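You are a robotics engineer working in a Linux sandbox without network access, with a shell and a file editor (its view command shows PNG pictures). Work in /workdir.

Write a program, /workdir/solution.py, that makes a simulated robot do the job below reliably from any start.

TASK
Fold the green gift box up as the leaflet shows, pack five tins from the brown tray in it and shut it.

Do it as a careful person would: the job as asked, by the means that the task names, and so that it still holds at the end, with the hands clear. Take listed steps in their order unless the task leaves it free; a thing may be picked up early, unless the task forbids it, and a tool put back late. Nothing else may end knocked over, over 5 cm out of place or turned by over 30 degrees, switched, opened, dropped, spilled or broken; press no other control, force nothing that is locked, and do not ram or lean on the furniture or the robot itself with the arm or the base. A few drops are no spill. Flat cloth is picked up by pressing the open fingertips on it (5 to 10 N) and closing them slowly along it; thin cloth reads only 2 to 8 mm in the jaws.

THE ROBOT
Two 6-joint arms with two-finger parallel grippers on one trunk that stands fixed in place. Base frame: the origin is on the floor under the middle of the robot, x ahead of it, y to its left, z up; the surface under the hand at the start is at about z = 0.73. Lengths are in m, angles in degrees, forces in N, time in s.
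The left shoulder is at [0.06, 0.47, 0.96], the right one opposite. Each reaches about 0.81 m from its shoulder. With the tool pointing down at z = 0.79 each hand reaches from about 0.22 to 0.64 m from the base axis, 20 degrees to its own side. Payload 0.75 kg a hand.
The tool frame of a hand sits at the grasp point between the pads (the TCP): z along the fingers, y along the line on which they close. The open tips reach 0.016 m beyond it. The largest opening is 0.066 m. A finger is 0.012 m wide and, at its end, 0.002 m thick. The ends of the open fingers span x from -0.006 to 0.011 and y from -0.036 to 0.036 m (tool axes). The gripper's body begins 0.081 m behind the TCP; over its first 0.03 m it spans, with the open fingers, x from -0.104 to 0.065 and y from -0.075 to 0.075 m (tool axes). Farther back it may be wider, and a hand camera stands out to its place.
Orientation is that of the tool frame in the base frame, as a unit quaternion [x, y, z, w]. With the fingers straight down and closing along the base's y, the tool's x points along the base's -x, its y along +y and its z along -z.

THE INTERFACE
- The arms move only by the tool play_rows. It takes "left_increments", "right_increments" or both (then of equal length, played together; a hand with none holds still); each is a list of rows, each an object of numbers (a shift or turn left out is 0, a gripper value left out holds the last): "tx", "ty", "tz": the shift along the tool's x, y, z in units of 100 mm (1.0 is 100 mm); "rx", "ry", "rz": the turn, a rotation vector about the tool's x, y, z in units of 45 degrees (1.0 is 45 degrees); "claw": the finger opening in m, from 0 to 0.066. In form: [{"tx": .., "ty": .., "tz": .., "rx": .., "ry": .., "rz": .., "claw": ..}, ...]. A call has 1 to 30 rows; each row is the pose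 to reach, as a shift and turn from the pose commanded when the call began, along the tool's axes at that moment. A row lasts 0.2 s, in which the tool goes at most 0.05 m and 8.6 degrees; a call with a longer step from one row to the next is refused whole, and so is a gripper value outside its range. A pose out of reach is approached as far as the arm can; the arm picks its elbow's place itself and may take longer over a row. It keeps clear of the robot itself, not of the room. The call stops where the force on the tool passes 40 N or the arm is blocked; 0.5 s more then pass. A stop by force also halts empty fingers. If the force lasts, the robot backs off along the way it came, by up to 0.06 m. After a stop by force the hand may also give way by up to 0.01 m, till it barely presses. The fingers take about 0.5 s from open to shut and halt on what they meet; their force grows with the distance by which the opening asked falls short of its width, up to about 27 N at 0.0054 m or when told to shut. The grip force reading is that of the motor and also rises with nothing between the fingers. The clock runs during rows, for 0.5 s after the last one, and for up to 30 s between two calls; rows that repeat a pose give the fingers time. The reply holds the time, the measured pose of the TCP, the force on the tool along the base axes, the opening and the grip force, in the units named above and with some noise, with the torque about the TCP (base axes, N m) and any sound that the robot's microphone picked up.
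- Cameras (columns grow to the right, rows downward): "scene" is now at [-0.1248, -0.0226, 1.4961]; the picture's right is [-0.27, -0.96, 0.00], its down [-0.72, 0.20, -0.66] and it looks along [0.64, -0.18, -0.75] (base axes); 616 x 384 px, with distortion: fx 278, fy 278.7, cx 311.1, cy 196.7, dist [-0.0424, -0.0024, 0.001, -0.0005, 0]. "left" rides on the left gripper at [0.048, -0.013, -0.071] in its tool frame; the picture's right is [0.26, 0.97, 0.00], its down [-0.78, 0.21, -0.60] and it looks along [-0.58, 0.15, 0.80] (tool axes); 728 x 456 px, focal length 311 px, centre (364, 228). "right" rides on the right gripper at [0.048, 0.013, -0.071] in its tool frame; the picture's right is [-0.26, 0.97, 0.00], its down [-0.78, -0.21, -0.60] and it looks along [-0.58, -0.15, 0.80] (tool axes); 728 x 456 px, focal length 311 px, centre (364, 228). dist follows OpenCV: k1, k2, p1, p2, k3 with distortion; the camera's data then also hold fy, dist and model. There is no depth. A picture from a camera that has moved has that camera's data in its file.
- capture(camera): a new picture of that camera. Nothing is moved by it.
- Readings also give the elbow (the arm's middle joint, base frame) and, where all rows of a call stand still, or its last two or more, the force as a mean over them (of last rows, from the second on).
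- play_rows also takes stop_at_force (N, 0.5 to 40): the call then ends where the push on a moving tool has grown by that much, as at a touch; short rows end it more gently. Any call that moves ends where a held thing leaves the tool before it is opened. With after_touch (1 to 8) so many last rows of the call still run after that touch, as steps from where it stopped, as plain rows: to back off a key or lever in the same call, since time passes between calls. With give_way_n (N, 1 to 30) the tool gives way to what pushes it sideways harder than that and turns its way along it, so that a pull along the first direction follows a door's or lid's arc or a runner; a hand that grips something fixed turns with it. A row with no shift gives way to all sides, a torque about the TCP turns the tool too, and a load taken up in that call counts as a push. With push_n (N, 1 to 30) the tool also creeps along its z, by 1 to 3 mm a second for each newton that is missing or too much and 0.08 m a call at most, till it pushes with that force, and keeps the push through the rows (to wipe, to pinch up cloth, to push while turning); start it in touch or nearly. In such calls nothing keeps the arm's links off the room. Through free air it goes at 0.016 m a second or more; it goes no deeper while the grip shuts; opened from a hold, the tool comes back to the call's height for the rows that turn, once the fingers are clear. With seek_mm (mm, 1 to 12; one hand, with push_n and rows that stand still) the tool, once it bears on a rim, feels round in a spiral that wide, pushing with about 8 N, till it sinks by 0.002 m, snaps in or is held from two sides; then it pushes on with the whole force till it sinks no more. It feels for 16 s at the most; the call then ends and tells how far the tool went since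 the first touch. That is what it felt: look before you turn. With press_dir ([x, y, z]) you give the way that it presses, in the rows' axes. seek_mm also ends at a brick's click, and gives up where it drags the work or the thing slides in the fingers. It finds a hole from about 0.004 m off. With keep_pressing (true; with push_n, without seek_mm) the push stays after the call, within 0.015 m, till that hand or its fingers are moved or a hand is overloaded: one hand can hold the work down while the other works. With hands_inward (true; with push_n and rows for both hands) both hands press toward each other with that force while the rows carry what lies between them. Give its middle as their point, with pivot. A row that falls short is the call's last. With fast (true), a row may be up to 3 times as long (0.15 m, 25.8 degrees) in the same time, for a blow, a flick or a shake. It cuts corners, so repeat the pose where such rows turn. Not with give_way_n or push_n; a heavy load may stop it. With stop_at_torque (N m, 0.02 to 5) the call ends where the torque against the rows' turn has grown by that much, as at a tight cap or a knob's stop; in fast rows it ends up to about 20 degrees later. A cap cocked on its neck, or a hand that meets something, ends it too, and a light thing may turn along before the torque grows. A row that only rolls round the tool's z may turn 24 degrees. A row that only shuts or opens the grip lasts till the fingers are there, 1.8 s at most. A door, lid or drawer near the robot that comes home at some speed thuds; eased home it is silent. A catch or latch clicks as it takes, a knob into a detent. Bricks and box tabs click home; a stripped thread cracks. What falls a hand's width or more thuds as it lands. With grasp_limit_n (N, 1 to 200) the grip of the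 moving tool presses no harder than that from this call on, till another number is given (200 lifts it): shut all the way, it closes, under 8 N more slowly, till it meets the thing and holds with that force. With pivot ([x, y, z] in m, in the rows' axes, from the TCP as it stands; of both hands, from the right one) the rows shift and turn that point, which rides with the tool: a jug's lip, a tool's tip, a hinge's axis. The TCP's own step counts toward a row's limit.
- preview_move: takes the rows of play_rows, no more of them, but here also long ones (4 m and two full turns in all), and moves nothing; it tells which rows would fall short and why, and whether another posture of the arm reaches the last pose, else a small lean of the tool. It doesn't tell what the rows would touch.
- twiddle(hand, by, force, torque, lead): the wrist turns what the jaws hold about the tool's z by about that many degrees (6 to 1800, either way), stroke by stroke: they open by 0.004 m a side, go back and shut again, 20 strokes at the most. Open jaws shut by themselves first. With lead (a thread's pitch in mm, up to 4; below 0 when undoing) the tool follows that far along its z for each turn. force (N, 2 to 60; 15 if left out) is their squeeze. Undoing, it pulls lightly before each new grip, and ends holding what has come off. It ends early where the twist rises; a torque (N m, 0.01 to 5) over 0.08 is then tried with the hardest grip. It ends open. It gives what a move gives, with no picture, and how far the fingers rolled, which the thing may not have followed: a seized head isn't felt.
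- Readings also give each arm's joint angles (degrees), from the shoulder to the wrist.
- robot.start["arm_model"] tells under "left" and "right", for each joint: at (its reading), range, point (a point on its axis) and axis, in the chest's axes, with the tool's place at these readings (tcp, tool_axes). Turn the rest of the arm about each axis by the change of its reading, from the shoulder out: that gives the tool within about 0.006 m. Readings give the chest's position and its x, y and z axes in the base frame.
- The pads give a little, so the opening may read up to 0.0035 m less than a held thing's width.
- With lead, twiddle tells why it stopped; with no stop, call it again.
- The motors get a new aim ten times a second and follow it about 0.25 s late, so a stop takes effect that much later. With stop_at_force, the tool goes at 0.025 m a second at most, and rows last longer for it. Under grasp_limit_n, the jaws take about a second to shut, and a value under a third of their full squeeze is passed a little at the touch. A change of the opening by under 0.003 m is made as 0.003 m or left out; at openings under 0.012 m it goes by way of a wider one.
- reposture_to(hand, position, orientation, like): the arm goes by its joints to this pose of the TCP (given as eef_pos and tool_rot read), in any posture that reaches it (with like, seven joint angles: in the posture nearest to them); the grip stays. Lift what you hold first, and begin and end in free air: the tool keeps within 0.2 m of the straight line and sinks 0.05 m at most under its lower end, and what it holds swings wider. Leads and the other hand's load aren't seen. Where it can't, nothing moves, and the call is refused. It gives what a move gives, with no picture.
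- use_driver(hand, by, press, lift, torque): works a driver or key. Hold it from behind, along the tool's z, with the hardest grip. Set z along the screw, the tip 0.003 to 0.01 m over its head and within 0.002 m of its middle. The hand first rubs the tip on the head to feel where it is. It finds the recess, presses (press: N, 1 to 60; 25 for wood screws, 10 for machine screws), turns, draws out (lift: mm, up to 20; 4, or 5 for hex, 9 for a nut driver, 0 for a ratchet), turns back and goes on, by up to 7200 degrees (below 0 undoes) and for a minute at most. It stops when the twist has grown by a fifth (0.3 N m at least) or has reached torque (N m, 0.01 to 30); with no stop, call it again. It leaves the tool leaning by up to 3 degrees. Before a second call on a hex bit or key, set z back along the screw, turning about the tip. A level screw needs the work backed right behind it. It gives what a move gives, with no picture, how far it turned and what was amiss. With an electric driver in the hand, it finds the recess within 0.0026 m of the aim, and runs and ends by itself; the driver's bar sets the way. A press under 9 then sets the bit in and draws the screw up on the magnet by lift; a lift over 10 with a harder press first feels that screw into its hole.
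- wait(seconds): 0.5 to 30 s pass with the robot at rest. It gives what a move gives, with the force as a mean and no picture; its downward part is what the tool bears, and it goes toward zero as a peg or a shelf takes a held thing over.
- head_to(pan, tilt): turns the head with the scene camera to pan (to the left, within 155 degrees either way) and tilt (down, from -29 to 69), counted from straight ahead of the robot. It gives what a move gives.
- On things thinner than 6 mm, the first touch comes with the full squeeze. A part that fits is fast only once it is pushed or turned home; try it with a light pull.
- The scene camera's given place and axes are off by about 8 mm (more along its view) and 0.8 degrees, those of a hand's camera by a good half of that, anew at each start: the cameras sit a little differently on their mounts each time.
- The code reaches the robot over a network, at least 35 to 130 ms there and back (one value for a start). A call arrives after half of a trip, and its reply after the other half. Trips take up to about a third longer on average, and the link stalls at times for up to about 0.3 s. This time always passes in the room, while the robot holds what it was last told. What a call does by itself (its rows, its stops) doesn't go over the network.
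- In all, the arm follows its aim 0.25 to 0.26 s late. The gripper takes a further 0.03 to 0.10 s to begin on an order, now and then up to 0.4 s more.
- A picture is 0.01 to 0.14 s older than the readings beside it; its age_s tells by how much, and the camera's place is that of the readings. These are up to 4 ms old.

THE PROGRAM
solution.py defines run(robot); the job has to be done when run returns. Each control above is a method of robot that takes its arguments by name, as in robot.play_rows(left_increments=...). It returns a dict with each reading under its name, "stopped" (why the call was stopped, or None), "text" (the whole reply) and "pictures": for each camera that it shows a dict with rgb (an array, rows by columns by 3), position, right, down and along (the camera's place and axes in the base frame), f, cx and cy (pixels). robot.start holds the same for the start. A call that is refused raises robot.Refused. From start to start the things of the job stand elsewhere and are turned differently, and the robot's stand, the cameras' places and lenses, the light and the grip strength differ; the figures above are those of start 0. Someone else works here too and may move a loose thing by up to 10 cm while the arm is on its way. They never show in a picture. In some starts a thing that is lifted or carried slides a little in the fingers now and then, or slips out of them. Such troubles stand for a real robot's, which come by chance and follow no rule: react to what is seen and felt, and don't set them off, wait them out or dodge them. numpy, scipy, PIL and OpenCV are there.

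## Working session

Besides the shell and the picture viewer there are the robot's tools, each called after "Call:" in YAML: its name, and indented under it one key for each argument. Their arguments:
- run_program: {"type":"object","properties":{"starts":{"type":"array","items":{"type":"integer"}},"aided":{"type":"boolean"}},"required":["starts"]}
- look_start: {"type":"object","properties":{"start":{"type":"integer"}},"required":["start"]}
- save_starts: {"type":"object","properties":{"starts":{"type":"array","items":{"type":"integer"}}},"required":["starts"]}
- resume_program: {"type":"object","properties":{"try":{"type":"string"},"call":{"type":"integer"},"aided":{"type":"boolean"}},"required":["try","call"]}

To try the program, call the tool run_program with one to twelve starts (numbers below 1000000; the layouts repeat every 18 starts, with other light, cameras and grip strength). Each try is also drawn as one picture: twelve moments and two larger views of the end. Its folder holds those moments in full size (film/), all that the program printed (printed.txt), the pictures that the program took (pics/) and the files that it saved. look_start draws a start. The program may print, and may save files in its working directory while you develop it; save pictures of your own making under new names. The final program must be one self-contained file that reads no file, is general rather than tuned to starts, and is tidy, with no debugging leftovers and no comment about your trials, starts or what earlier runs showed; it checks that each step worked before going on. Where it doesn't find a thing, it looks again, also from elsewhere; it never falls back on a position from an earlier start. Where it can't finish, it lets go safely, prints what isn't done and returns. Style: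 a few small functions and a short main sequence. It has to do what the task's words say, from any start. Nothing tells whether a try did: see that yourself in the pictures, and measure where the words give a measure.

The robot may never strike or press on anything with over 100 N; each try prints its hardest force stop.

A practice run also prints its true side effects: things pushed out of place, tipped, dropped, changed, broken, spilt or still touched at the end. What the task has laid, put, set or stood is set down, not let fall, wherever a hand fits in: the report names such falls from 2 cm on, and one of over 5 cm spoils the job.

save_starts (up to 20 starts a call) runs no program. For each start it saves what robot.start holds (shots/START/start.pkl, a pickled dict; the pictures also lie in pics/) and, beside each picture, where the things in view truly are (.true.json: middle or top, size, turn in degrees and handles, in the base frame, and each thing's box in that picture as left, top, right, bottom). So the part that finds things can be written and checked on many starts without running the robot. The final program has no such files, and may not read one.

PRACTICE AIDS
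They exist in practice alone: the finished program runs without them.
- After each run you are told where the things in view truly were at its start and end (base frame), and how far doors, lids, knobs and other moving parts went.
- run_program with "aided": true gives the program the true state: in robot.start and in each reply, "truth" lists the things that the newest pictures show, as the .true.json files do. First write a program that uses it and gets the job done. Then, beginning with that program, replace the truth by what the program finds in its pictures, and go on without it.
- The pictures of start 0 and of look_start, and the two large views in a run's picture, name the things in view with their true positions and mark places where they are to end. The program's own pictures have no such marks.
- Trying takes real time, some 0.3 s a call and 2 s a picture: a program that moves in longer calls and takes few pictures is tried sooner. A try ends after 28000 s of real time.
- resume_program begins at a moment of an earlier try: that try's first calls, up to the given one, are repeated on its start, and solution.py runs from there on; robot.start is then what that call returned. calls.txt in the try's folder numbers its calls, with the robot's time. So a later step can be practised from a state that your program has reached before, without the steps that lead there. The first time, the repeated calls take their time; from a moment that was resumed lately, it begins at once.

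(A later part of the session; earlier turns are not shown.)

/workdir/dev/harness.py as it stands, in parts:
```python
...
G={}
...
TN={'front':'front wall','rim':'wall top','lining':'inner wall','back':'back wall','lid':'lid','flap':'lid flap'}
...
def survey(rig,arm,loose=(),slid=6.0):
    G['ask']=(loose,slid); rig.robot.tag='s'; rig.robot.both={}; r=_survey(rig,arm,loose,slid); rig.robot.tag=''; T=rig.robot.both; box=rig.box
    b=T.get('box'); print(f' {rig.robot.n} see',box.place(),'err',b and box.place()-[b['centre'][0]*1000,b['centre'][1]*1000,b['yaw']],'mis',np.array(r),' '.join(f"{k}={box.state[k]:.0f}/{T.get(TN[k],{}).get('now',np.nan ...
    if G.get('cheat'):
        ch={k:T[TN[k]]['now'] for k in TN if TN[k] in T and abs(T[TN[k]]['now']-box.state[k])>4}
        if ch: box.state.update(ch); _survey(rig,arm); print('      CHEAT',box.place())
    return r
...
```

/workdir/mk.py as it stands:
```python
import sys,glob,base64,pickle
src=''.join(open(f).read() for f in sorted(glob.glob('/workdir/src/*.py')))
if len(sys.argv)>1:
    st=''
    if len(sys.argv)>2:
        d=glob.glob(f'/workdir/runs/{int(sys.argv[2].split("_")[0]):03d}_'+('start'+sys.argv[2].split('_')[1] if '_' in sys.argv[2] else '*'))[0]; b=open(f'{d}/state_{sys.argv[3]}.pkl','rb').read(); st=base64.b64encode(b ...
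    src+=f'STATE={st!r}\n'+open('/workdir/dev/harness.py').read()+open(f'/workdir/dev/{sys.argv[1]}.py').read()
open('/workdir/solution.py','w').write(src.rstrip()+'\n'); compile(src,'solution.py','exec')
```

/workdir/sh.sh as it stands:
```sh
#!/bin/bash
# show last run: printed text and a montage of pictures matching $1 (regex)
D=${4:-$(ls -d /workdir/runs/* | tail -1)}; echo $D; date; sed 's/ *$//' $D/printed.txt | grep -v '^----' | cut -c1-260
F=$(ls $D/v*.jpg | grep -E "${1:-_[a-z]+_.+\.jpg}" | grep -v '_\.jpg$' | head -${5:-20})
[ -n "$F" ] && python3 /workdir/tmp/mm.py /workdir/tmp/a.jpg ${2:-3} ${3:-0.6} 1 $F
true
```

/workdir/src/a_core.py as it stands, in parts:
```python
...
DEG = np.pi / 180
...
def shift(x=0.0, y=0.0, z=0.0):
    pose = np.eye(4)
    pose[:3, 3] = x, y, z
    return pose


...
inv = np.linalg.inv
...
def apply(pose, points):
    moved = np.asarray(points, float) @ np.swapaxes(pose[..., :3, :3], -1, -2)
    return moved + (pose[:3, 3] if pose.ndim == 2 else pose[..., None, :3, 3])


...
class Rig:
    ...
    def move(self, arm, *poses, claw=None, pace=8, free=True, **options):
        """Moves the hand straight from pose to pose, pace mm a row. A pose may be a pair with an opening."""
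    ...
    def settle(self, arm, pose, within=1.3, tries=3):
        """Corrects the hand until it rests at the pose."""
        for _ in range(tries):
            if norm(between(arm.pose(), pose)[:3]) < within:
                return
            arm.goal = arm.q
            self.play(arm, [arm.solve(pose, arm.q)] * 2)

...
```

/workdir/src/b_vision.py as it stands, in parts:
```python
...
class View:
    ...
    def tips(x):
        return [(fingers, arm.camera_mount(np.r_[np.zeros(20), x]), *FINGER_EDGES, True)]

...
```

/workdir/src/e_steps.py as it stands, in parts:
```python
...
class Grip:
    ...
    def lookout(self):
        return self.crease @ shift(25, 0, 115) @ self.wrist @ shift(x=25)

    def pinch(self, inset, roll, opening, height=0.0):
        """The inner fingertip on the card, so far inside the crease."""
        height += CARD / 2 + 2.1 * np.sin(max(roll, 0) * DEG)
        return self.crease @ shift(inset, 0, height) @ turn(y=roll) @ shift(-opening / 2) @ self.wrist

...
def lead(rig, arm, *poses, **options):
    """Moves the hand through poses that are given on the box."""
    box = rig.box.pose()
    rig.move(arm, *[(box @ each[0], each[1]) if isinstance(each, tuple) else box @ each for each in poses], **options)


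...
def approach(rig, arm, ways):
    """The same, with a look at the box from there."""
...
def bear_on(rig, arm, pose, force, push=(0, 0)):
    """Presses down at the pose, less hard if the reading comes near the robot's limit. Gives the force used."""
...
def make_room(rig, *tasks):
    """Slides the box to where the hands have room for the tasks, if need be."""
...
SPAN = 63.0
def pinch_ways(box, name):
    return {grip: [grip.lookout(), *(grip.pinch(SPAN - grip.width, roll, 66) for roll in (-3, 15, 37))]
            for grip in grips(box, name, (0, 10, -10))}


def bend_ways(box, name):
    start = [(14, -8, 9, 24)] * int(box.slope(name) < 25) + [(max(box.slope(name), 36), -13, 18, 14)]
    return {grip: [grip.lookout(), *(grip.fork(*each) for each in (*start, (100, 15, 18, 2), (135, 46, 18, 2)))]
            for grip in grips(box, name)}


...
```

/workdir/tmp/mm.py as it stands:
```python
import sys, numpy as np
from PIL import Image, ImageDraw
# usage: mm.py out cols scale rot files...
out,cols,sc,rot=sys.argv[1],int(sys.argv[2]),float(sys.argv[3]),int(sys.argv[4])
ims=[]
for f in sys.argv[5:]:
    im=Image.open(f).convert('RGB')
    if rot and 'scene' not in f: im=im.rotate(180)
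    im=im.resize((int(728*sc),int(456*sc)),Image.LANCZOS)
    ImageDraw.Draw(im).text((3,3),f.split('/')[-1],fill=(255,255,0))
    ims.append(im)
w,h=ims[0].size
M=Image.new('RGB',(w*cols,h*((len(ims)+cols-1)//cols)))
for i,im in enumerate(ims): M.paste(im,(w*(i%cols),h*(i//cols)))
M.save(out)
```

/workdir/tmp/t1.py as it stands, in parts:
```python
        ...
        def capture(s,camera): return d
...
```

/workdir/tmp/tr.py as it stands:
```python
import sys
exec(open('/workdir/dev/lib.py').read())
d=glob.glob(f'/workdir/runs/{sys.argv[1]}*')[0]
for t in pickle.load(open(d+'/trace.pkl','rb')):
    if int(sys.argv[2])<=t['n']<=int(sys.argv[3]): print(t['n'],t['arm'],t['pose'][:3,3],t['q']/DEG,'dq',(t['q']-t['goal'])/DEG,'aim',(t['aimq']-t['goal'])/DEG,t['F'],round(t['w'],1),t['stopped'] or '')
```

```bash
cd /workdir && ./sh.sh 'left_(top|over|rolled)' 4 0.45
```

```text
/workdir/runs/046_start15
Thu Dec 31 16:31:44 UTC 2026
 choose left 13  room 24.0 [ 4. 59. 19.]
 428 see [336.4  86.8  29.9] err [-3.6 -2.2  0.9] mis [0.7 0.1]
  436 sq     [[-42.1, 1.0], [21.3, 3.2]] w 63.4 g 11.8 F [12  4 25]
  438 rolled [[-19.8, 31.0], [21.6, 4.1]] w 49.4 g 0.1 F [10  6 28] fw=4
 442 see [331.4  80.2  31.4] err [-2.6 -1.8  0.4] mis [0.1 0.1] far wing=3/4
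 choose left 13  room 20.0 [ 3. 59. 15.]
  449 sq     [[-41.0, 0.7], [21.6, 3.1]] w 62.6 g 9.3 F [13  2 21]
  451 rolled [[-20.6, 30.0], [21.7, 3.7]] w 49.8 g 0.1 F [ 5 11 29] fw=6
 455 see [326.4  73.6  33.3] err [-3.6 -2.4  0.3] mis [0.1 0.1] far wing=3/6
SLIDE [326.4  73.6  33.3] -> [340.   69.5  32.5]
 choose left 2  room 23.0 [-0. 57.  9.]
 458 see [326.7  73.2  33.5] err [-3.3 -2.8  0.5] mis [0.1 0.2]
  462 in     [[-6.0, 30.1], [11.3, 30.4]] w 17.3 g 0.1 F [-1  2 -5]
 468 see [336.3  66.4  32.1] err [-1.7 -1.6  0.1] mis [0.2 0.1]
 choose left 13  room 23.0 [ 3. 60. 13.]
 471 see [335.5  66.3  32.2] err [-2.5 -1.7  0.2] mis [0.1 0.1]
  478 sq     [[-41.9, 0.8], [20.4, 3.2]] w 62.4 g 8.7 F [10  6 21]
  480 rolled [[-15.0, 31.3], [27.5, 4.0]] w 50.5 g 0.1 F [ 3 10 19]
 484 see [328.2  53.7  34. ] err [-2.8 -1.3  0. ] mis [0.1 0.1] far wing=8/8
SLIDE [328.2  53.7  34. ] -> [340.   50.   32.5]
 choose left 2  room 21.0 [-0. 59.  7.]
 487 see [328.3  53.3  34.2] err [-2.7 -1.7  0.2] mis [0.1 0.2]
  489 in     [[-6.3, 32.4], [10.6, 32.7]] w 16.9 g 0.1 F [ 2 -2 -5]
 495 see [334.3  48.5  32.6] err [-2.7 -1.5  0.6] mis [0.1 0.1]
 choose left 13  room 20.0 [ 2. 60. 10.]
 498 see [334.2  47.7  32.7] err [-2.8 -2.3  0.7] mis [0.2 0.1]
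  506 sq     [[-40.8, 0.9], [20.8, 3.2]] w 61.7 g 5.7 F [13  1 21]
   !! 507 left hand out of reach, approached as far as the arm can: row 10 (row 10: the arm would meet the robot's body; short by 0.005 m and 4.0 degrees)
  508 rolled [[-20.9, 27.3], [23.5, 3.8]] w 50.2 g 0.0 F [ 3 13 30]
 512 see [327.3  40.9  34.5] err [-2.7 -2.1  0.5] mis [0.1 0.2] far wing=5/10
      CHEAT [327.5  40.9  34.7]
SLIDE [327.5  40.9  34.7] -> [340.   41.   32.5]
 choose left 2  room 20.0 [-0. 60.  5.]
 518 see [327.4  40.6  34.8] err [-2.6 -2.4  0.8] mis [0.1 0.2]
  522 in     [[-3.0, 33.3], [14.0, 33.5]] w 17.0 g 0.0 F [ 8 -9 -6]
 528 see [329.5  35.5  31.7] err [-2.5 -1.5  0.7] mis [0.1 0.1] far back ear=86/83
 choose left 25  room 9.0 [ 4. 78.  7.]
 531 see [329.7  34.6  31.8] err [-2.3 -2.4  0.8] mis [0.1 0.1]
  533 in     [[-44.8, 3.0], [-3.3, 8.7]] w 41.9 g 0.0 F [-7  5  4]
  536 roll   [[0.1, 39.8], [4.1, 35.6]] w 5.8 g 29.9 F [-3  6  5]
 541 see [348.8  45.   31.2] err [-3.2 -2.   0.2] mis [0.2 0.2] far wing=60/60
 choose left 25  room 16.0 [ 5. 78. 10.]
 544 see [348.6  45.3  31.1] err [-3.4 -1.7  0.1] mis [1.2 0.1]
  545 in     [[-21.6, 20.1], [0.7, 25.2]] w 22.9 g 0.0 F [ 3 -2  4]
  547 roll   [[18.9, 20.5], [20.2, 19.2]] w 1.9 g 30.7 F [-3  7  4]
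  549 over   [[25.1, 13.3], [29.7, 8.8]] w 6.5 g 14.6 F [-2 11 19] fw=153
  552 top    [[24.7, 10.6], [52.8, 10.5]] w 28.1 g 0.3 F [0 2 6] fw=156
 557 see [339.9  39.5  33.8] err [-3.1 -1.5  0.8] mis [0.2 0.1] far wing=93/92
MARK far call 557 t 883.9
SLIDE [339.9  39.5  33.8] -> [340.   78.5 -10. ]
 choose left 8  room 16.0 [-2. 43.  9.]
 560 see [339.   40.9  33.8] err [-4.  -0.1  0.8] mis [0.1 0.2] far back ear=87/83
  561 in     [[-7.7, 33.2], [9.1, 33.4]] w 16.9 g 0.1 F [-7  6  4]
 567 see [339.2  76.5  -9.8] err [-2.8 -1.5  0.2] mis [0.2 0.1]
 choose left 10  room 17.0 [11. 56. 57.]
 570 see [339.2  76.2  -9.7] err [-2.8 -1.8  0.3] mis [0.6 0.1]
  578 sq     [[-42.4, 0.6], [18.5, 3.1]] w 61.0 g 5.4 F [-15   6  27]
  580 rolled [[-15.1, 29.8], [25.9, 3.6]] w 48.6 g 0.1 F [-19   9  32]
 584 see [353.   68.7 -11.8] err [-2.  -2.3  1.2] mis [0.4 0.1] near wing=7/2
      CHEAT [353.3  68.8 -11.7]
 choose left 10  room 17.0 [11. 57. 60.]
  593 sq     [[-41.2, 0.6], [20.4, 3.0]] w 61.6 g 6.8 F [-13   5  30]
  595 rolled [[-16.3, 30.2], [25.0, 3.7]] w 49.0 g 0.1 F [-18   8  31]
 599 see [367.   61.7 -13.4] err [-3.  -2.3  0.6] mis [0.4 0.1] near wing=10/5
      CHEAT [366.9  61.6 -13.4]
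 choose left 9  room 16.0 [12. 56. 67.]
 604 see [367.2  61.9 -13.4] err [-2.8 -2.1  0.6] mis [0.8 0.1]
  608 sq     [[-41.9, 0.6], [19.7, 3.1]] w 61.7 g 5.8 F [-12   4  26]
  610 rolled [[-15.0, 30.3], [26.6, 3.7]] w 49.4 g 0.0 F [-19   8  31]
 614 see [379.   55.  -15.5] err [-3.  -2.   0.5] mis [0.5 0.1] near back ear=86/83 near wing=12/8
      CHEAT [379.2  54.6 -15.4]
 choose left 3  room 13.0 [-0. 54. 82.]
  621 sq     [[-40.6, 0.4], [18.7, 2.7]] w 59.3 g 0.0 F [-14   4  27]
  623 rolled [[-17.6, 33.0], [29.9, 3.7]] w 55.8 g 0.0 F [ 7 -3  1] nw=23
 627 see [391.6  50.6 -15.6] err [-2.4 -1.4  0.4] mis [0.6 0.1] near wing=23/23
SLIDE [391.6  50.6 -15.6] -> [340.   78.5 -10. ]
 choose left 34  room 25.0 [-0. 61. 57.]
 630 see [391.4  50.3 -15.6] err [-2.6 -1.7  0.4] mis [0.1 0.1]
  634 in     [[-3.6, 35.8], [13.2, 36.2]] w 16.8 g 0.0 F [-3  6  2]
 640 see [346.5  75.4 -10.5] err [-3.5 -2.6  0.5] mis [0.1 0.1]
 choose left 9  room 9.0 [13. 56. 60.]
 643 see [347.1  76.4 -10.3] err [-2.9 -1.6  0.7] mis [0.8 0.1]
  647 in     [[-40.0, 4.0], [3.4, 10.5]] w 43.9 g 0.0 F [ 2 -2  3]
  650 roll   [[12.5, 25.5], [13.8, 24.2]] w 1.9 g 30.6 F [-8  4  4]
  652 over   [[26.1, 11.7], [31.3, 6.5]] w 7.4 g 13.7 F [-13   6  16] nw=161
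  655 top    [[23.8, 10.1], [51.9, 9.9]] w 28.1 g 0.2 F [ 1 -3  2] nw=155
 660 see [349.5  71.1 -14.2] err [-3.5 -1.9  0.8] mis [0.  0.1] near wing=95/93
MARK near call 660 t 1016.0
 choose left 0  room 22.0 [ 0. 53. -4.]
 663 see [350.1  70.9 -14.2] err [-2.9 -2.1  0.8] mis [1.3 0.1]
  669 sq     [[-41.3, -0.4], [21.7, 2.2]] w 63.1 g 12.2 F [ 4 10 30]
  671 rolled [[-25.7, 31.6], [18.2, 3.2]] w 52.2 g 0.2 F [-7 17 33] flap=50
 675 see [349.2  66.1 -14.4] err [-2.8 -0.9  0.6] mis [2.  0.1] flap=14/20
      CHEAT [349.3  66.3 -14.4]
 choose left 2  room 19.0 [ 0. 51. -5.]
 680 see [349.2  65.5 -14.2] err [-2.8 -1.5  0.8] mis [0.1 0.1]
  681 in     [[-40.7, 1.4], [2.9, 7.6]] w 44.0 g 0.1 F [1 0 4]
  684 roll   [[9.8, 26.1], [11.1, 24.7]] w 1.9 g 31.1 F [-5  4  4]
 689 see [351.6  78.8 -14.9] err [-3.4 -1.2  0.1] mis [0.1 0.1] flap=69/68
 choose left 2  room 20.0 [ 0. 51. -3.]
  690 in     [[-16.2, 21.2], [3.5, 25.9]] w 20.3 g 0.0 F [2 1 3]
  692 roll   [[16.5, 18.7], [17.8, 17.4]] w 1.9 g 31.3 F [-5  4  6]
  694 over   [[21.4, 11.5], [26.6, 6.4]] w 7.3 g 15.1 F [-3  7 16] flap=157
  697 top    [[25.5, 5.4], [53.6, 5.4]] w 28.1 g 2.1 F [3 0 3] flap=168
 702 see [341.3  59.7 -15.2] err [-3.7 -5.3  0.8] mis [0.6 0.1] flap=91/96
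      CHEAT [341.7  59.9 -15.2]
MARK flap call 704 t 1090.4
                                                                                                                                                                                                                                                                    
```

```bash
cd /workdir && cat > dev/x13.py <<'E'
def probe(rig,arm,grip,tag):
    rig.robot.tag='p'; rig.robot.capture(camera=arm.name); rig.robot.tag=''; T=rig.robot.truth; t=T[TN[grip.name]]
    C=rig.box.pose()@grip.crease@shift(z=-1.5); piv=apply(inv(C),np.array(t['pivot'])*1000)[0]; G.setdefault('p0',piv)
    P=inv(C)@arm.pose(); tips=apply(P,[(0,arm.width/2,0),(0,-arm.width/2,0)]); tips=tips[np.argsort(tips[:,0])][:,::2]
    d=piv-G['p0']; tips[:,0]-=d; a=t['now']*DEG
    print(f"  {tag:5} now {t['now']:.1f} drift {d:.0f}",tips.round(1).tolist(),'on face',round((tips[0,1]-1.5-grip.width*np.sin(a))/np.cos(a)+1.5,1),'w',round(arm.width,1),'g',rig.reply[arm.name+'_finger_force'],'F',(inv(C)[:3,:3]@arm.force).round())
def trial(rig,name,mode):
    arm=rig.left; G.pop('p0',None); print(name,mode)
    make_room(rig, (arm, bend_ways(rig.box, name)), (arm, pinch_ways(rig.box, name)))
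    grip = approach(rig, arm, pinch_ways(rig.box, name))
    inset = SPAN - grip.width
    above = grip.pinch(inset, -2.1, 66, 6)
    lead(rig, arm, shift(z=15) @ above, above, claw=66, pace=20)
    rig.settle(arm, rig.box.pose() @ above)
    forces = {"press": bear_on(rig, arm, grip.pinch(inset, -2.1, 66), 26), "push": 5 * (rig.box.pose() @ grip.crease)[:2, 0]}
    probe(rig,arm,grip,'down')
    with suppress(Failed):
        if mode=='pos': lead(rig, arm, grip.pinch(inset, -2.1, SPAN - 2), claw=SPAN - 3.5, **forces)
        else: lead(rig, arm, grip.pinch(inset, -2.1, SPAN - 2), claw=45, grasp_limit_n=mode, **forces)
        probe(rig,arm,grip,'sq')
        for roll in (1,5,9,9,13,18,24,30):
            span=inset * np.cos(roll * DEG) + np.sqrt(grip.width**2 - (inset * np.sin(roll * DEG) + 1.5) ** 2)
            lead(rig, arm, grip.pinch(inset, roll, span), claw=SPAN - 6.6 - 3.1 * (roll > 15) if mode=='pos' else 45, pace=12, **forces)
            probe(rig,arm,grip,str(roll))
    pose = arm.pose()
    rig.move(arm, shift(z=5) @ pose, (shift(z=12) @ pose, 66), shift(z=35) @ pose, pace=15, free=False,grasp_limit_n=200)
    lead(rig, arm, grip.lookout(), claw=66, pace=25)
    survey(rig,arm,{name:(0,34)})
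def experiment(rig):
    trial(rig,'far wing','pos')
    trial(rig,'near wing',16)
    trial(rig,'flap',16)
E
python3 mk.py x13 45 front
```

```text
resume 045_start15 424
```

Call:
resume_program:
  try: "045_start15"
  call: 424
  aided: true

```text
start 15: the program ran to its end; ended at 798 s after 108 calls; force stops 1, the hardest at 40 N; side effects: none; picture: runs/047_start15/film.png
truly, at the start (base frame, m): green gift box middle [0.392, 0.157, 0.731], turned -4.0 degrees; tin middle [0.371, -0.242, 0.749], turned 58.0 degrees; green gift box inside top [0.392, 0.159, 0.733], turned -4.0 degrees; tin middle [0.374, -0.171, 0.749], turned 83.0 degrees; tin middle [0.435, -0.209, 0.749], turned 33.0 degrees; tin middle [0.311, -0.203, 0.749], turned 108.0 degrees; tin middle [0.432, -0.281, 0.749], turned 8.0 degrees; brown tray middle [0.388, -0.216, 0.737], turned 58.0 degrees; green gift box front wall middle [0.383, 0.041, 0.731], turned to -0.0 degrees (shut 90.0, open 0.0); green gift box wall top middle [0.381, 0.012, 0.731], turned to -0.0 degrees (shut 90.0, open 0.0); green gift box left front ear middle [0.272, 0.048, 0.731], turned to -0.0 degrees (shut 90.0, open 0.0); green gift box inner wall middle [0.379, -0.015, 0.731], turned to 0.0 degrees (shut 90.0, open 0.0); green gift box left side middle [0.28, 0.165, 0.731], turned to 0.0 degrees (shut 90.0, open 0.0); green gift box right front ear middle [0.495, 0.032, 0.731], turned to -0.0 degrees (shut 90.0, open 0.0); green gift box right side middle [0.503, 0.149, 0.731], turned to 0.0 degrees (shut 90.0, open 0.0); green gift box back wall middle [0.4, 0.274, 0.731], turned to -0.0 degrees (shut 90.0, open 0.0)
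truly, at the end (base frame, m): green gift box middle [0.354, 0.09, 0.732], turned -9.0 degrees; tin middle [0.371, -0.242, 0.749], turned 58.0 degrees; green gift box inside top [0.354, 0.092, 0.733], turned -9.0 degrees; tin middle [0.374, -0.171, 0.749], turned 83.0 degrees; tin middle [0.435, -0.209, 0.749], turned 33.0 degrees; tin middle [0.311, -0.203, 0.749], turned 108.0 degrees; tin middle [0.432, -0.281, 0.749], turned 8.0 degrees; green gift box lid flap middle [0.404, 0.421, 0.732], turned to 0.1 degrees (shut 90.0, open 0.0); green gift box lid middle [0.388, 0.316, 0.731], turned to 0.0 degrees (shut 90.0, open 0.0); green gift box right lid wing middle [0.488, 0.304, 0.737], turned to 17.5 degrees (shut 90.0, open 0.0); green gift box left lid wing middle [0.289, 0.334, 0.736], turned to 14.8 degrees (shut 90.0, open 0.0); green gift box back wall middle [0.371, 0.205, 0.732], turned to -0.0 degrees (shut 90.0, open 0.0); green gift box right back ear middle [0.426, 0.172, 0.757], turned to 83.2 degrees (shut 90.0, open 0.0); green gift box left back ear middle [0.309, 0.189, 0.757], turned to 83.2 degrees (shut 90.0, open 0.0); green gift box right side middle [0.44, 0.077, 0.757], turned to 89.4 degrees (shut 90.0, open 0.0); green gift box left side middle [0.268, 0.103, 0.757], turned to 88.9 degrees (shut 90.0, open 0.0)
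truly, parts that move: green gift box front wall turns from 90 (shut) to 0 (open) degrees: -0 at the start, -0 to 89.5 on the way, 89.5 at the end; green gift box wall top turns from 90 (shut) to 0 (open) degrees: -0 at the start, -0 to 83.7 on the way, 83.6 at the end; green gift box left front ear turns from 90 (shut) to 0 (open) degrees: -0 at the start, -0 to -0 on the way, -0 at the end; green gift box inner wall turns from 90 (shut) to 0 (open) degrees: 0 at the start, 0 to 95.5 on the way, 95.5 at the end; green gift box left side turns from 90 (shut) to 0 (open) degrees: 0 at the start, 0 to 88.9 on the way, 88.9 at the end; green gift box right front ear turns from 90 (shut) to 0 (open) degrees: -0 at the start, -0 to 89.6 on the way, 89.6 at the end; green gift box right side turns from 90 (shut) to 0 (open) degrees: 0 at the start, 0 to 89.4 on the way, 89.4 at the end; green gift box back wall turns from 90 (shut) to 0 (open) degrees: -0 at the start, -0.2 to 0.1 on the way, -0 at the end
                                                                                                                                                                                                                                                                                                                                                                                                                                                                                                                                                                                                                                                                                                                                                                                                                                                                                                                                                                                                                                                                                                                                                                                                                                                                                                                                                                                                                                       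                                                                                                                                                                                                                                                                                                                                                                                                                                                                                                                                                                                                                                                                                                                                                                                                                                                                                                                                                                                                                                                                                                                                                           .
```

```bash
cd /workdir && ./sh.sh 'left_p' 5 0.4 "" 20
```

```text
/workdir/runs/047_start15
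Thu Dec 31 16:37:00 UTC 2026
far wing pos
 choose left 13  room 24.0 [ 4. 59. 19.]
 428 see [336.4  86.8  29.9] err [-3.6 -2.2  0.9] mis [3.4 0.1]
  down  now 0.5 drift 0 [[-43.5, 1.0], [22.5, 3.4]] on face 0.7 w 66.0 g 0.1 F [ 1. -2. 32.]
  sq    now 0.6 drift 0 [[-41.6, 1.1], [21.9, 3.4]] on face 0.6 w 63.5 g 12.1 F [-9.  1. 18.]
  1     now 5.0 drift 1 [[-40.5, 4.1], [19.7, 3.3]] on face 0.5 w 60.2 g 11.9 F [-11.   3.  23.]
  5     now 9.5 drift 1 [[-40.1, 8.0], [19.7, 3.3]] on face 1.2 w 59.9 g 11.5 F [-10.   2.  24.]
  9     now 15.0 drift 1 [[-39.3, 12.1], [19.5, 3.6]] on face 1.5 w 59.5 g 9.8 F [-10.   4.  22.]
  9     now 15.1 drift 1 [[-39.3, 12.2], [19.5, 3.6]] on face 1.5 w 59.4 g 9.7 F [-10.   4.  22.]
  13    now 20.6 drift 1 [[-38.0, 15.8], [19.7, 3.4]] on face 1.3 w 59.0 g 8.6 F [-10.   4.  22.]
  18    now 28.1 drift 1 [[-35.8, 20.7], [19.7, 3.6]] on face 1.2 w 58.0 g 15.3 F [-10.   3.  24.]
  24    now 36.1 drift 1 [[-32.7, 25.7], [19.7, 3.8]] on face 1.4 w 56.8 g 11.7 F [-10.  -3.  27.]
  30    now 44.2 drift 1 [[-29.1, 29.7], [19.7, 3.6]] on face 0.8 w 55.4 g 7.7 F [-12.  -5.  32.]
 458 see [333.4  84.6  30.9] err [-3.6 -1.4  0.9] mis [3.6 0.1] far wing=15/18
near wing 16
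SLIDE [333.4  84.6  30.9] -> [356.  114.5  -7.5]
 choose left 8  room 18.0 [-5. 41. 19.]
 461 see [334.4  84.8  30.9] err [-2.6 -1.2  0.9] mis [0.2 0.1]
  463 in     [[-4.2, 34.0], [13.1, 33.9]] w 17.3 g 0.0 F [-1  0 -6]
 469 see [351.1 111.4  -6.6] err [-2.9 -2.6  0.4] mis [0.4 0.1]
 choose left 10  room 14.0 [11. 55. 58.]
 472 see [350.9 111.7  -6.4] err [-3.1 -2.3  0.6] mis [0.7 0.1]
  down  now 0.7 drift 0 [[-44.4, 0.6], [20.9, 3.1]] on face 0.1 w 65.3 g 0.2 F [-3.  1. 28.]
  sq    now 1.1 drift -1 [[-40.5, 0.9], [20.7, 3.1]] on face 0.1 w 61.3 g 15.1 F [-14.   4.  20.]
  1     now 5.0 drift -1 [[-39.9, 3.6], [21.2, 3.1]] on face 0.0 w 61.1 g 14.6 F [-12.   4.  20.]
  5     now 10.3 drift 1 [[-39.6, 7.6], [20.6, 3.1]] on face 0.2 w 60.4 g 15.4 F [-13.   4.  19.]
  9     now 15.8 drift 2 [[-39.8, 11.6], [19.8, 3.2]] on face 0.3 w 60.1 g 14.1 F [-14.   4.  23.]
  9     now 15.9 drift 2 [[-39.7, 11.7], [19.9, 3.2]] on face 0.3 w 60.1 g 14.3 F [-15.   4.  22.]
  13    now 21.5 drift 3 [[-38.3, 15.4], [19.9, 3.2]] on face 0.2 w 59.5 g 14.8 F [-17.   4.  25.]
  18    now 27.2 drift 5 [[-36.4, 19.8], [19.0, 3.2]] on face 0.9 w 57.8 g 14.9 F [-18.   5.  27.]
  24    now 35.4 drift 5 [[-32.9, 25.0], [19.7, 3.5]] on face 1.0 w 56.8 g 13.9 F [-19.   5.  31.]
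 499 see [356.3 109.   -6.9] err [-2.7 -2.   1.1] mis [0.7 0.1] near wing=16/15
flap 16
 choose left 1  room 22.0 [ 0. 53. -5.]
 502 see [356.3 109.3  -7. ] err [-2.7 -1.7  1. ] mis [1.2 0.1]
  down  now -0.2 drift 0 [[-40.3, 2.1], [16.3, 4.3]] on face 2.2 w 56.6 g 0.0 F [-1. -1. 28.]
  sq    now -0.1 drift 6 [[-40.1, 2.6], [6.6, 4.2]] on face 2.6 w 46.8 g 4.8 F [-10.  -5.  23.]
  1     now 0.1 drift 12 [[-37.5, 2.8], [7.0, 2.7]] on face 2.8 w 44.5 g 0.1 F [-7.  3. 16.]
  5     now 0.1 drift 12 [[-37.3, 5.6], [7.0, 2.5]] on face 5.6 w 44.4 g 0.1 F [-7.  2. 16.]
  9     now 0.1 drift 12 [[-36.9, 9.0], [7.0, 2.7]] on face 8.9 w 44.3 g 0.0 F [-5. -4. 15.]
  9     now 0.1 drift 12 [[-36.8, 9.0], [7.0, 2.7]] on face 8.9 w 44.3 g 0.1 F [-6. -4. 14.]
  13    now 0.1 drift 12 [[-35.8, 12.1], [7.2, 2.8]] on face 12.0 w 44.0 g 0.0 F [-9. -4. 16.]
  18    now 0.1 drift 14 [[-34.9, 15.6], [7.0, 2.9]] on face 15.5 w 43.8 g 0.0 F [-8. -5. 15.]
  24    now 0.1 drift 14 [[-33.3, 19.6], [7.1, 3.1]] on face 19.6 w 43.6 g 0.1 F [-8. -6. 16.]
  30    now 0.1 drift 16 [[-30.4, 23.8], [7.9, 3.5]] on face 23.7 w 43.4 g 0.0 F [-8. -6. 16.]
 532 see [350.8  88.2  -8. ] err [-3.2 -1.8  1. ] mis [1.4 0.1] flap=-0/0
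                                                                                                                                                                                                                                                                    
```

```bash
cd /workdir && python3 tmp/tr.py 047 494 512 | cut -c1-300;  python3 tmp/tr.py 046 611 624 | cut -c1-260
```

```text
495 left [291.  329.9 747.5] [-30.6  30.6 115.2   0.4  60.9  71.8] dq [0. 0. 0. 0. 0. 0.] aim [ 0. -0.  0.  0.  0.  0.] [1.6, -2.7, 9.7] 64.4 stopped in row 2 (left hand): the force on the tool passed its limit at 40 N (the readings are from after the stop); the commanded pose is now the measured on
496 left [295.1 329.3 783.9] [-30.3  24.4 115.5   0.5  65.3  72. ] dq [ 0.3 -0.7  0.2  0.  -1.   0.3] aim [ 0.3 -1.5 -0.5 -0.1  0.4  0.2] [0.2, -1.7, -7.0] 56.8 
497 left [322.1 353.7 853. ] [-31.1   2.  127.7  13.2  53.6  62. ] dq [ 0.3 -0.9  0.7  0.3 -1.3 -0.2] aim [ 0.1 -1.3  0.1 -0.  -0.1  0.2] [6.8, -4.4, -2.8] 56.8 
500 left [407.2 394.7 849.4] [-12.2  11.8 114.1   1.3  53.6  -0.6] dq [ 0.3 -0.5  0.1 -0.4 -0.3  1.2] aim [ 0.3  0.1 -1.  -0.4  0.6  0.2] [-7.2, 1.1, 1.4] 56.8 
503 left [438.5 426.6 740.2] [ -5.3  30.  111.4  -2.7  38.2   9.2] dq [ 0.3 -0.3 -0.1 -1.1 -0.3  1.4] aim [ 0.2  0.3 -0.8 -0.3  0.1  0.3] [-6.2, -0.7, 3.5] 56.8 
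504 left [437.5 428.  738. ] [ -5.3  30.3 111.3  -2.   38.2   8.5] dq [ 0.3  0.  -0.1 -0.5 -0.4  0.7] aim [-0.1  0.4 -0.3  0.3  0.7 -0.3] [-2.3, 0.7, 3.3] 56.8 
505 left [437.2 427.5 738. ] [ -5.4  30.3 111.4  -2.   38.2   8.4] dq [ 0.2 -0.  -0.1 -0.4 -0.3  0.6] aim [-0.1  0.2 -0.1  0.4  0.7 -0.5] [3.5, -0.1, 1.1] 56.8 
506 left [436.9 427.5 737.8] [ -5.4  30.3 111.4  -2.   38.2   8.4] dq [ 0.2  0.  -0.  -0.4 -0.3  0.6] aim [-0.1  0.2 -0.1  0.4  0.7 -0.5] [2.2, 0.7, 1.1] 56.8 
507 left [436.6 427.8 733.4] [ -5.4  30.9 111.5  -1.9  37.4   8.2] dq [ 0.2 -0.3  0.1 -0.3 -0.3  0.4] aim [-0.1  0.7 -0.1  0.2  0.2 -0.3] [-4.9, 0.6, 16.6] 56.6 
508 left [436.7 427.8 733.3] [ -5.4  30.9 111.5  -1.9  37.4   8.2] dq [ 0.2 -0.3  0.1 -0.3 -0.3  0.4] aim [-0.1  1.1  0.3  0.2  0.2 -0.3] [-3.9, 0.9, 22.4] 56.6 
509 left [436.8 427.9 733.2] [ -5.4  30.9 111.5  -2.   37.3   8.2] dq [ 0.2 -0.3  0.1 -0.4 -0.4  0.4] aim [-0.1  1.5  0.5  0.2  0.1 -0.3] [-1.4, 0.8, 28.5] 56.6 
511 left [436.9 426.7 733.4] [ -5.7  30.9 111.5  -1.6  37.3   7.7] dq [ 0.3 -0.3  0.1  0.1 -0.3  0.2] aim [-2.7  1.4  0.7 -0.5  0.2 -0.6] [-3.7, 10.5, 22.8] 46.8 
611 left [346.5 313.2 780.9] [-29.7  38.1  94.1   2.5  82.5  80.8] dq [ 0.   0.5 -0.2 -0.1  0.6  0.2] aim [ 0.2 -1.7  0.1 -0.1  0.3  0.2] [2.9, -1.6, -6.6] 66.0 
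612 left [383.  332.7 852.3] [-29.3  12.4 113.4  13.   57.7  71.6] dq [ 0.2  0.  -0.2 -0.1  0.3  0.3] aim [ 0.2 -1.4  0.1  0.2 -0.2 -0.1] [8.5, -4.3, -3.0] 66.0 
617 left [353.2 312.8 737.8] [-29.   23.9 125.    2.9  29.4  79.4] dq [-0.   0.  -0.1  0.3  0.2 -0.1] aim [ 0.2 -0.1  0.1  0.2 -0.3 -0.1] [1.8, -0.9, 3.2] 66.0 
618 left [351.2 313.5 731.4] [-29.   24.7 125.5   2.8  27.8  79.5] dq [-0.  -0.2  0.5  0.2 -0.4  0. ] aim [ 0.2  0.2  0.1  0.2 -0.2 -0.1] [-2.4, 0.0, 14.5] 65.4 
619 left [351.3 313.5 731.3] [-29.   24.8 125.5   2.8  27.8  79.4] dq [-0.  -0.1  0.5  0.2 -0.4 -0.1] aim [ 0.2  0.7  0.5  0.2 -0.2 -0.1] [-1.2, -0.1, 19.0] 65.4 
620 left [351.2 313.5 731.2] [-29.   24.8 125.5   2.8  27.7  79.4] dq [-0.  -0.1  0.6  0.2 -0.5 -0.1] aim [ 0.2  1.4  0.8  0.1 -0.1 -0.1] [-2.4, 0.8, 26.7] 65.6 
621 left [353.6 313.  731.5] [-28.9  24.9 125.1   2.8  28.   79.4] dq [ 0.  -0.2  0.6  0.3 -0.5 -0.2] aim [ 0.6  1.   0.1  0.3 -0.9  0.2] [-14.0, 4.5, 26.9] 59.3 
622 left [369.6 306.9 748.3] [-25.2  43.3  90.1  -3.4  78.2  86.1] dq [0. 0. 0. 0. 0. 0.] aim [-0.  0. -0. -0.  0.  0.] [7.3, -2.9, 0.9] 55.8 stopped in row 8 (left hand): the force on the tool passed its limit at 46 N (the readings are from after the stop); t
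624 left [370.2 306.5 787.3] [-25.2  38.1  90.6  -3.4  82.3  85.9] dq [ 0.  -0.8  0.3 -0.  -0.1  0.2] aim [ 0.2 -1.7  0.   0.1  0.2 -0.1] [4.9, -2.2, -6.6] 65.9 
```

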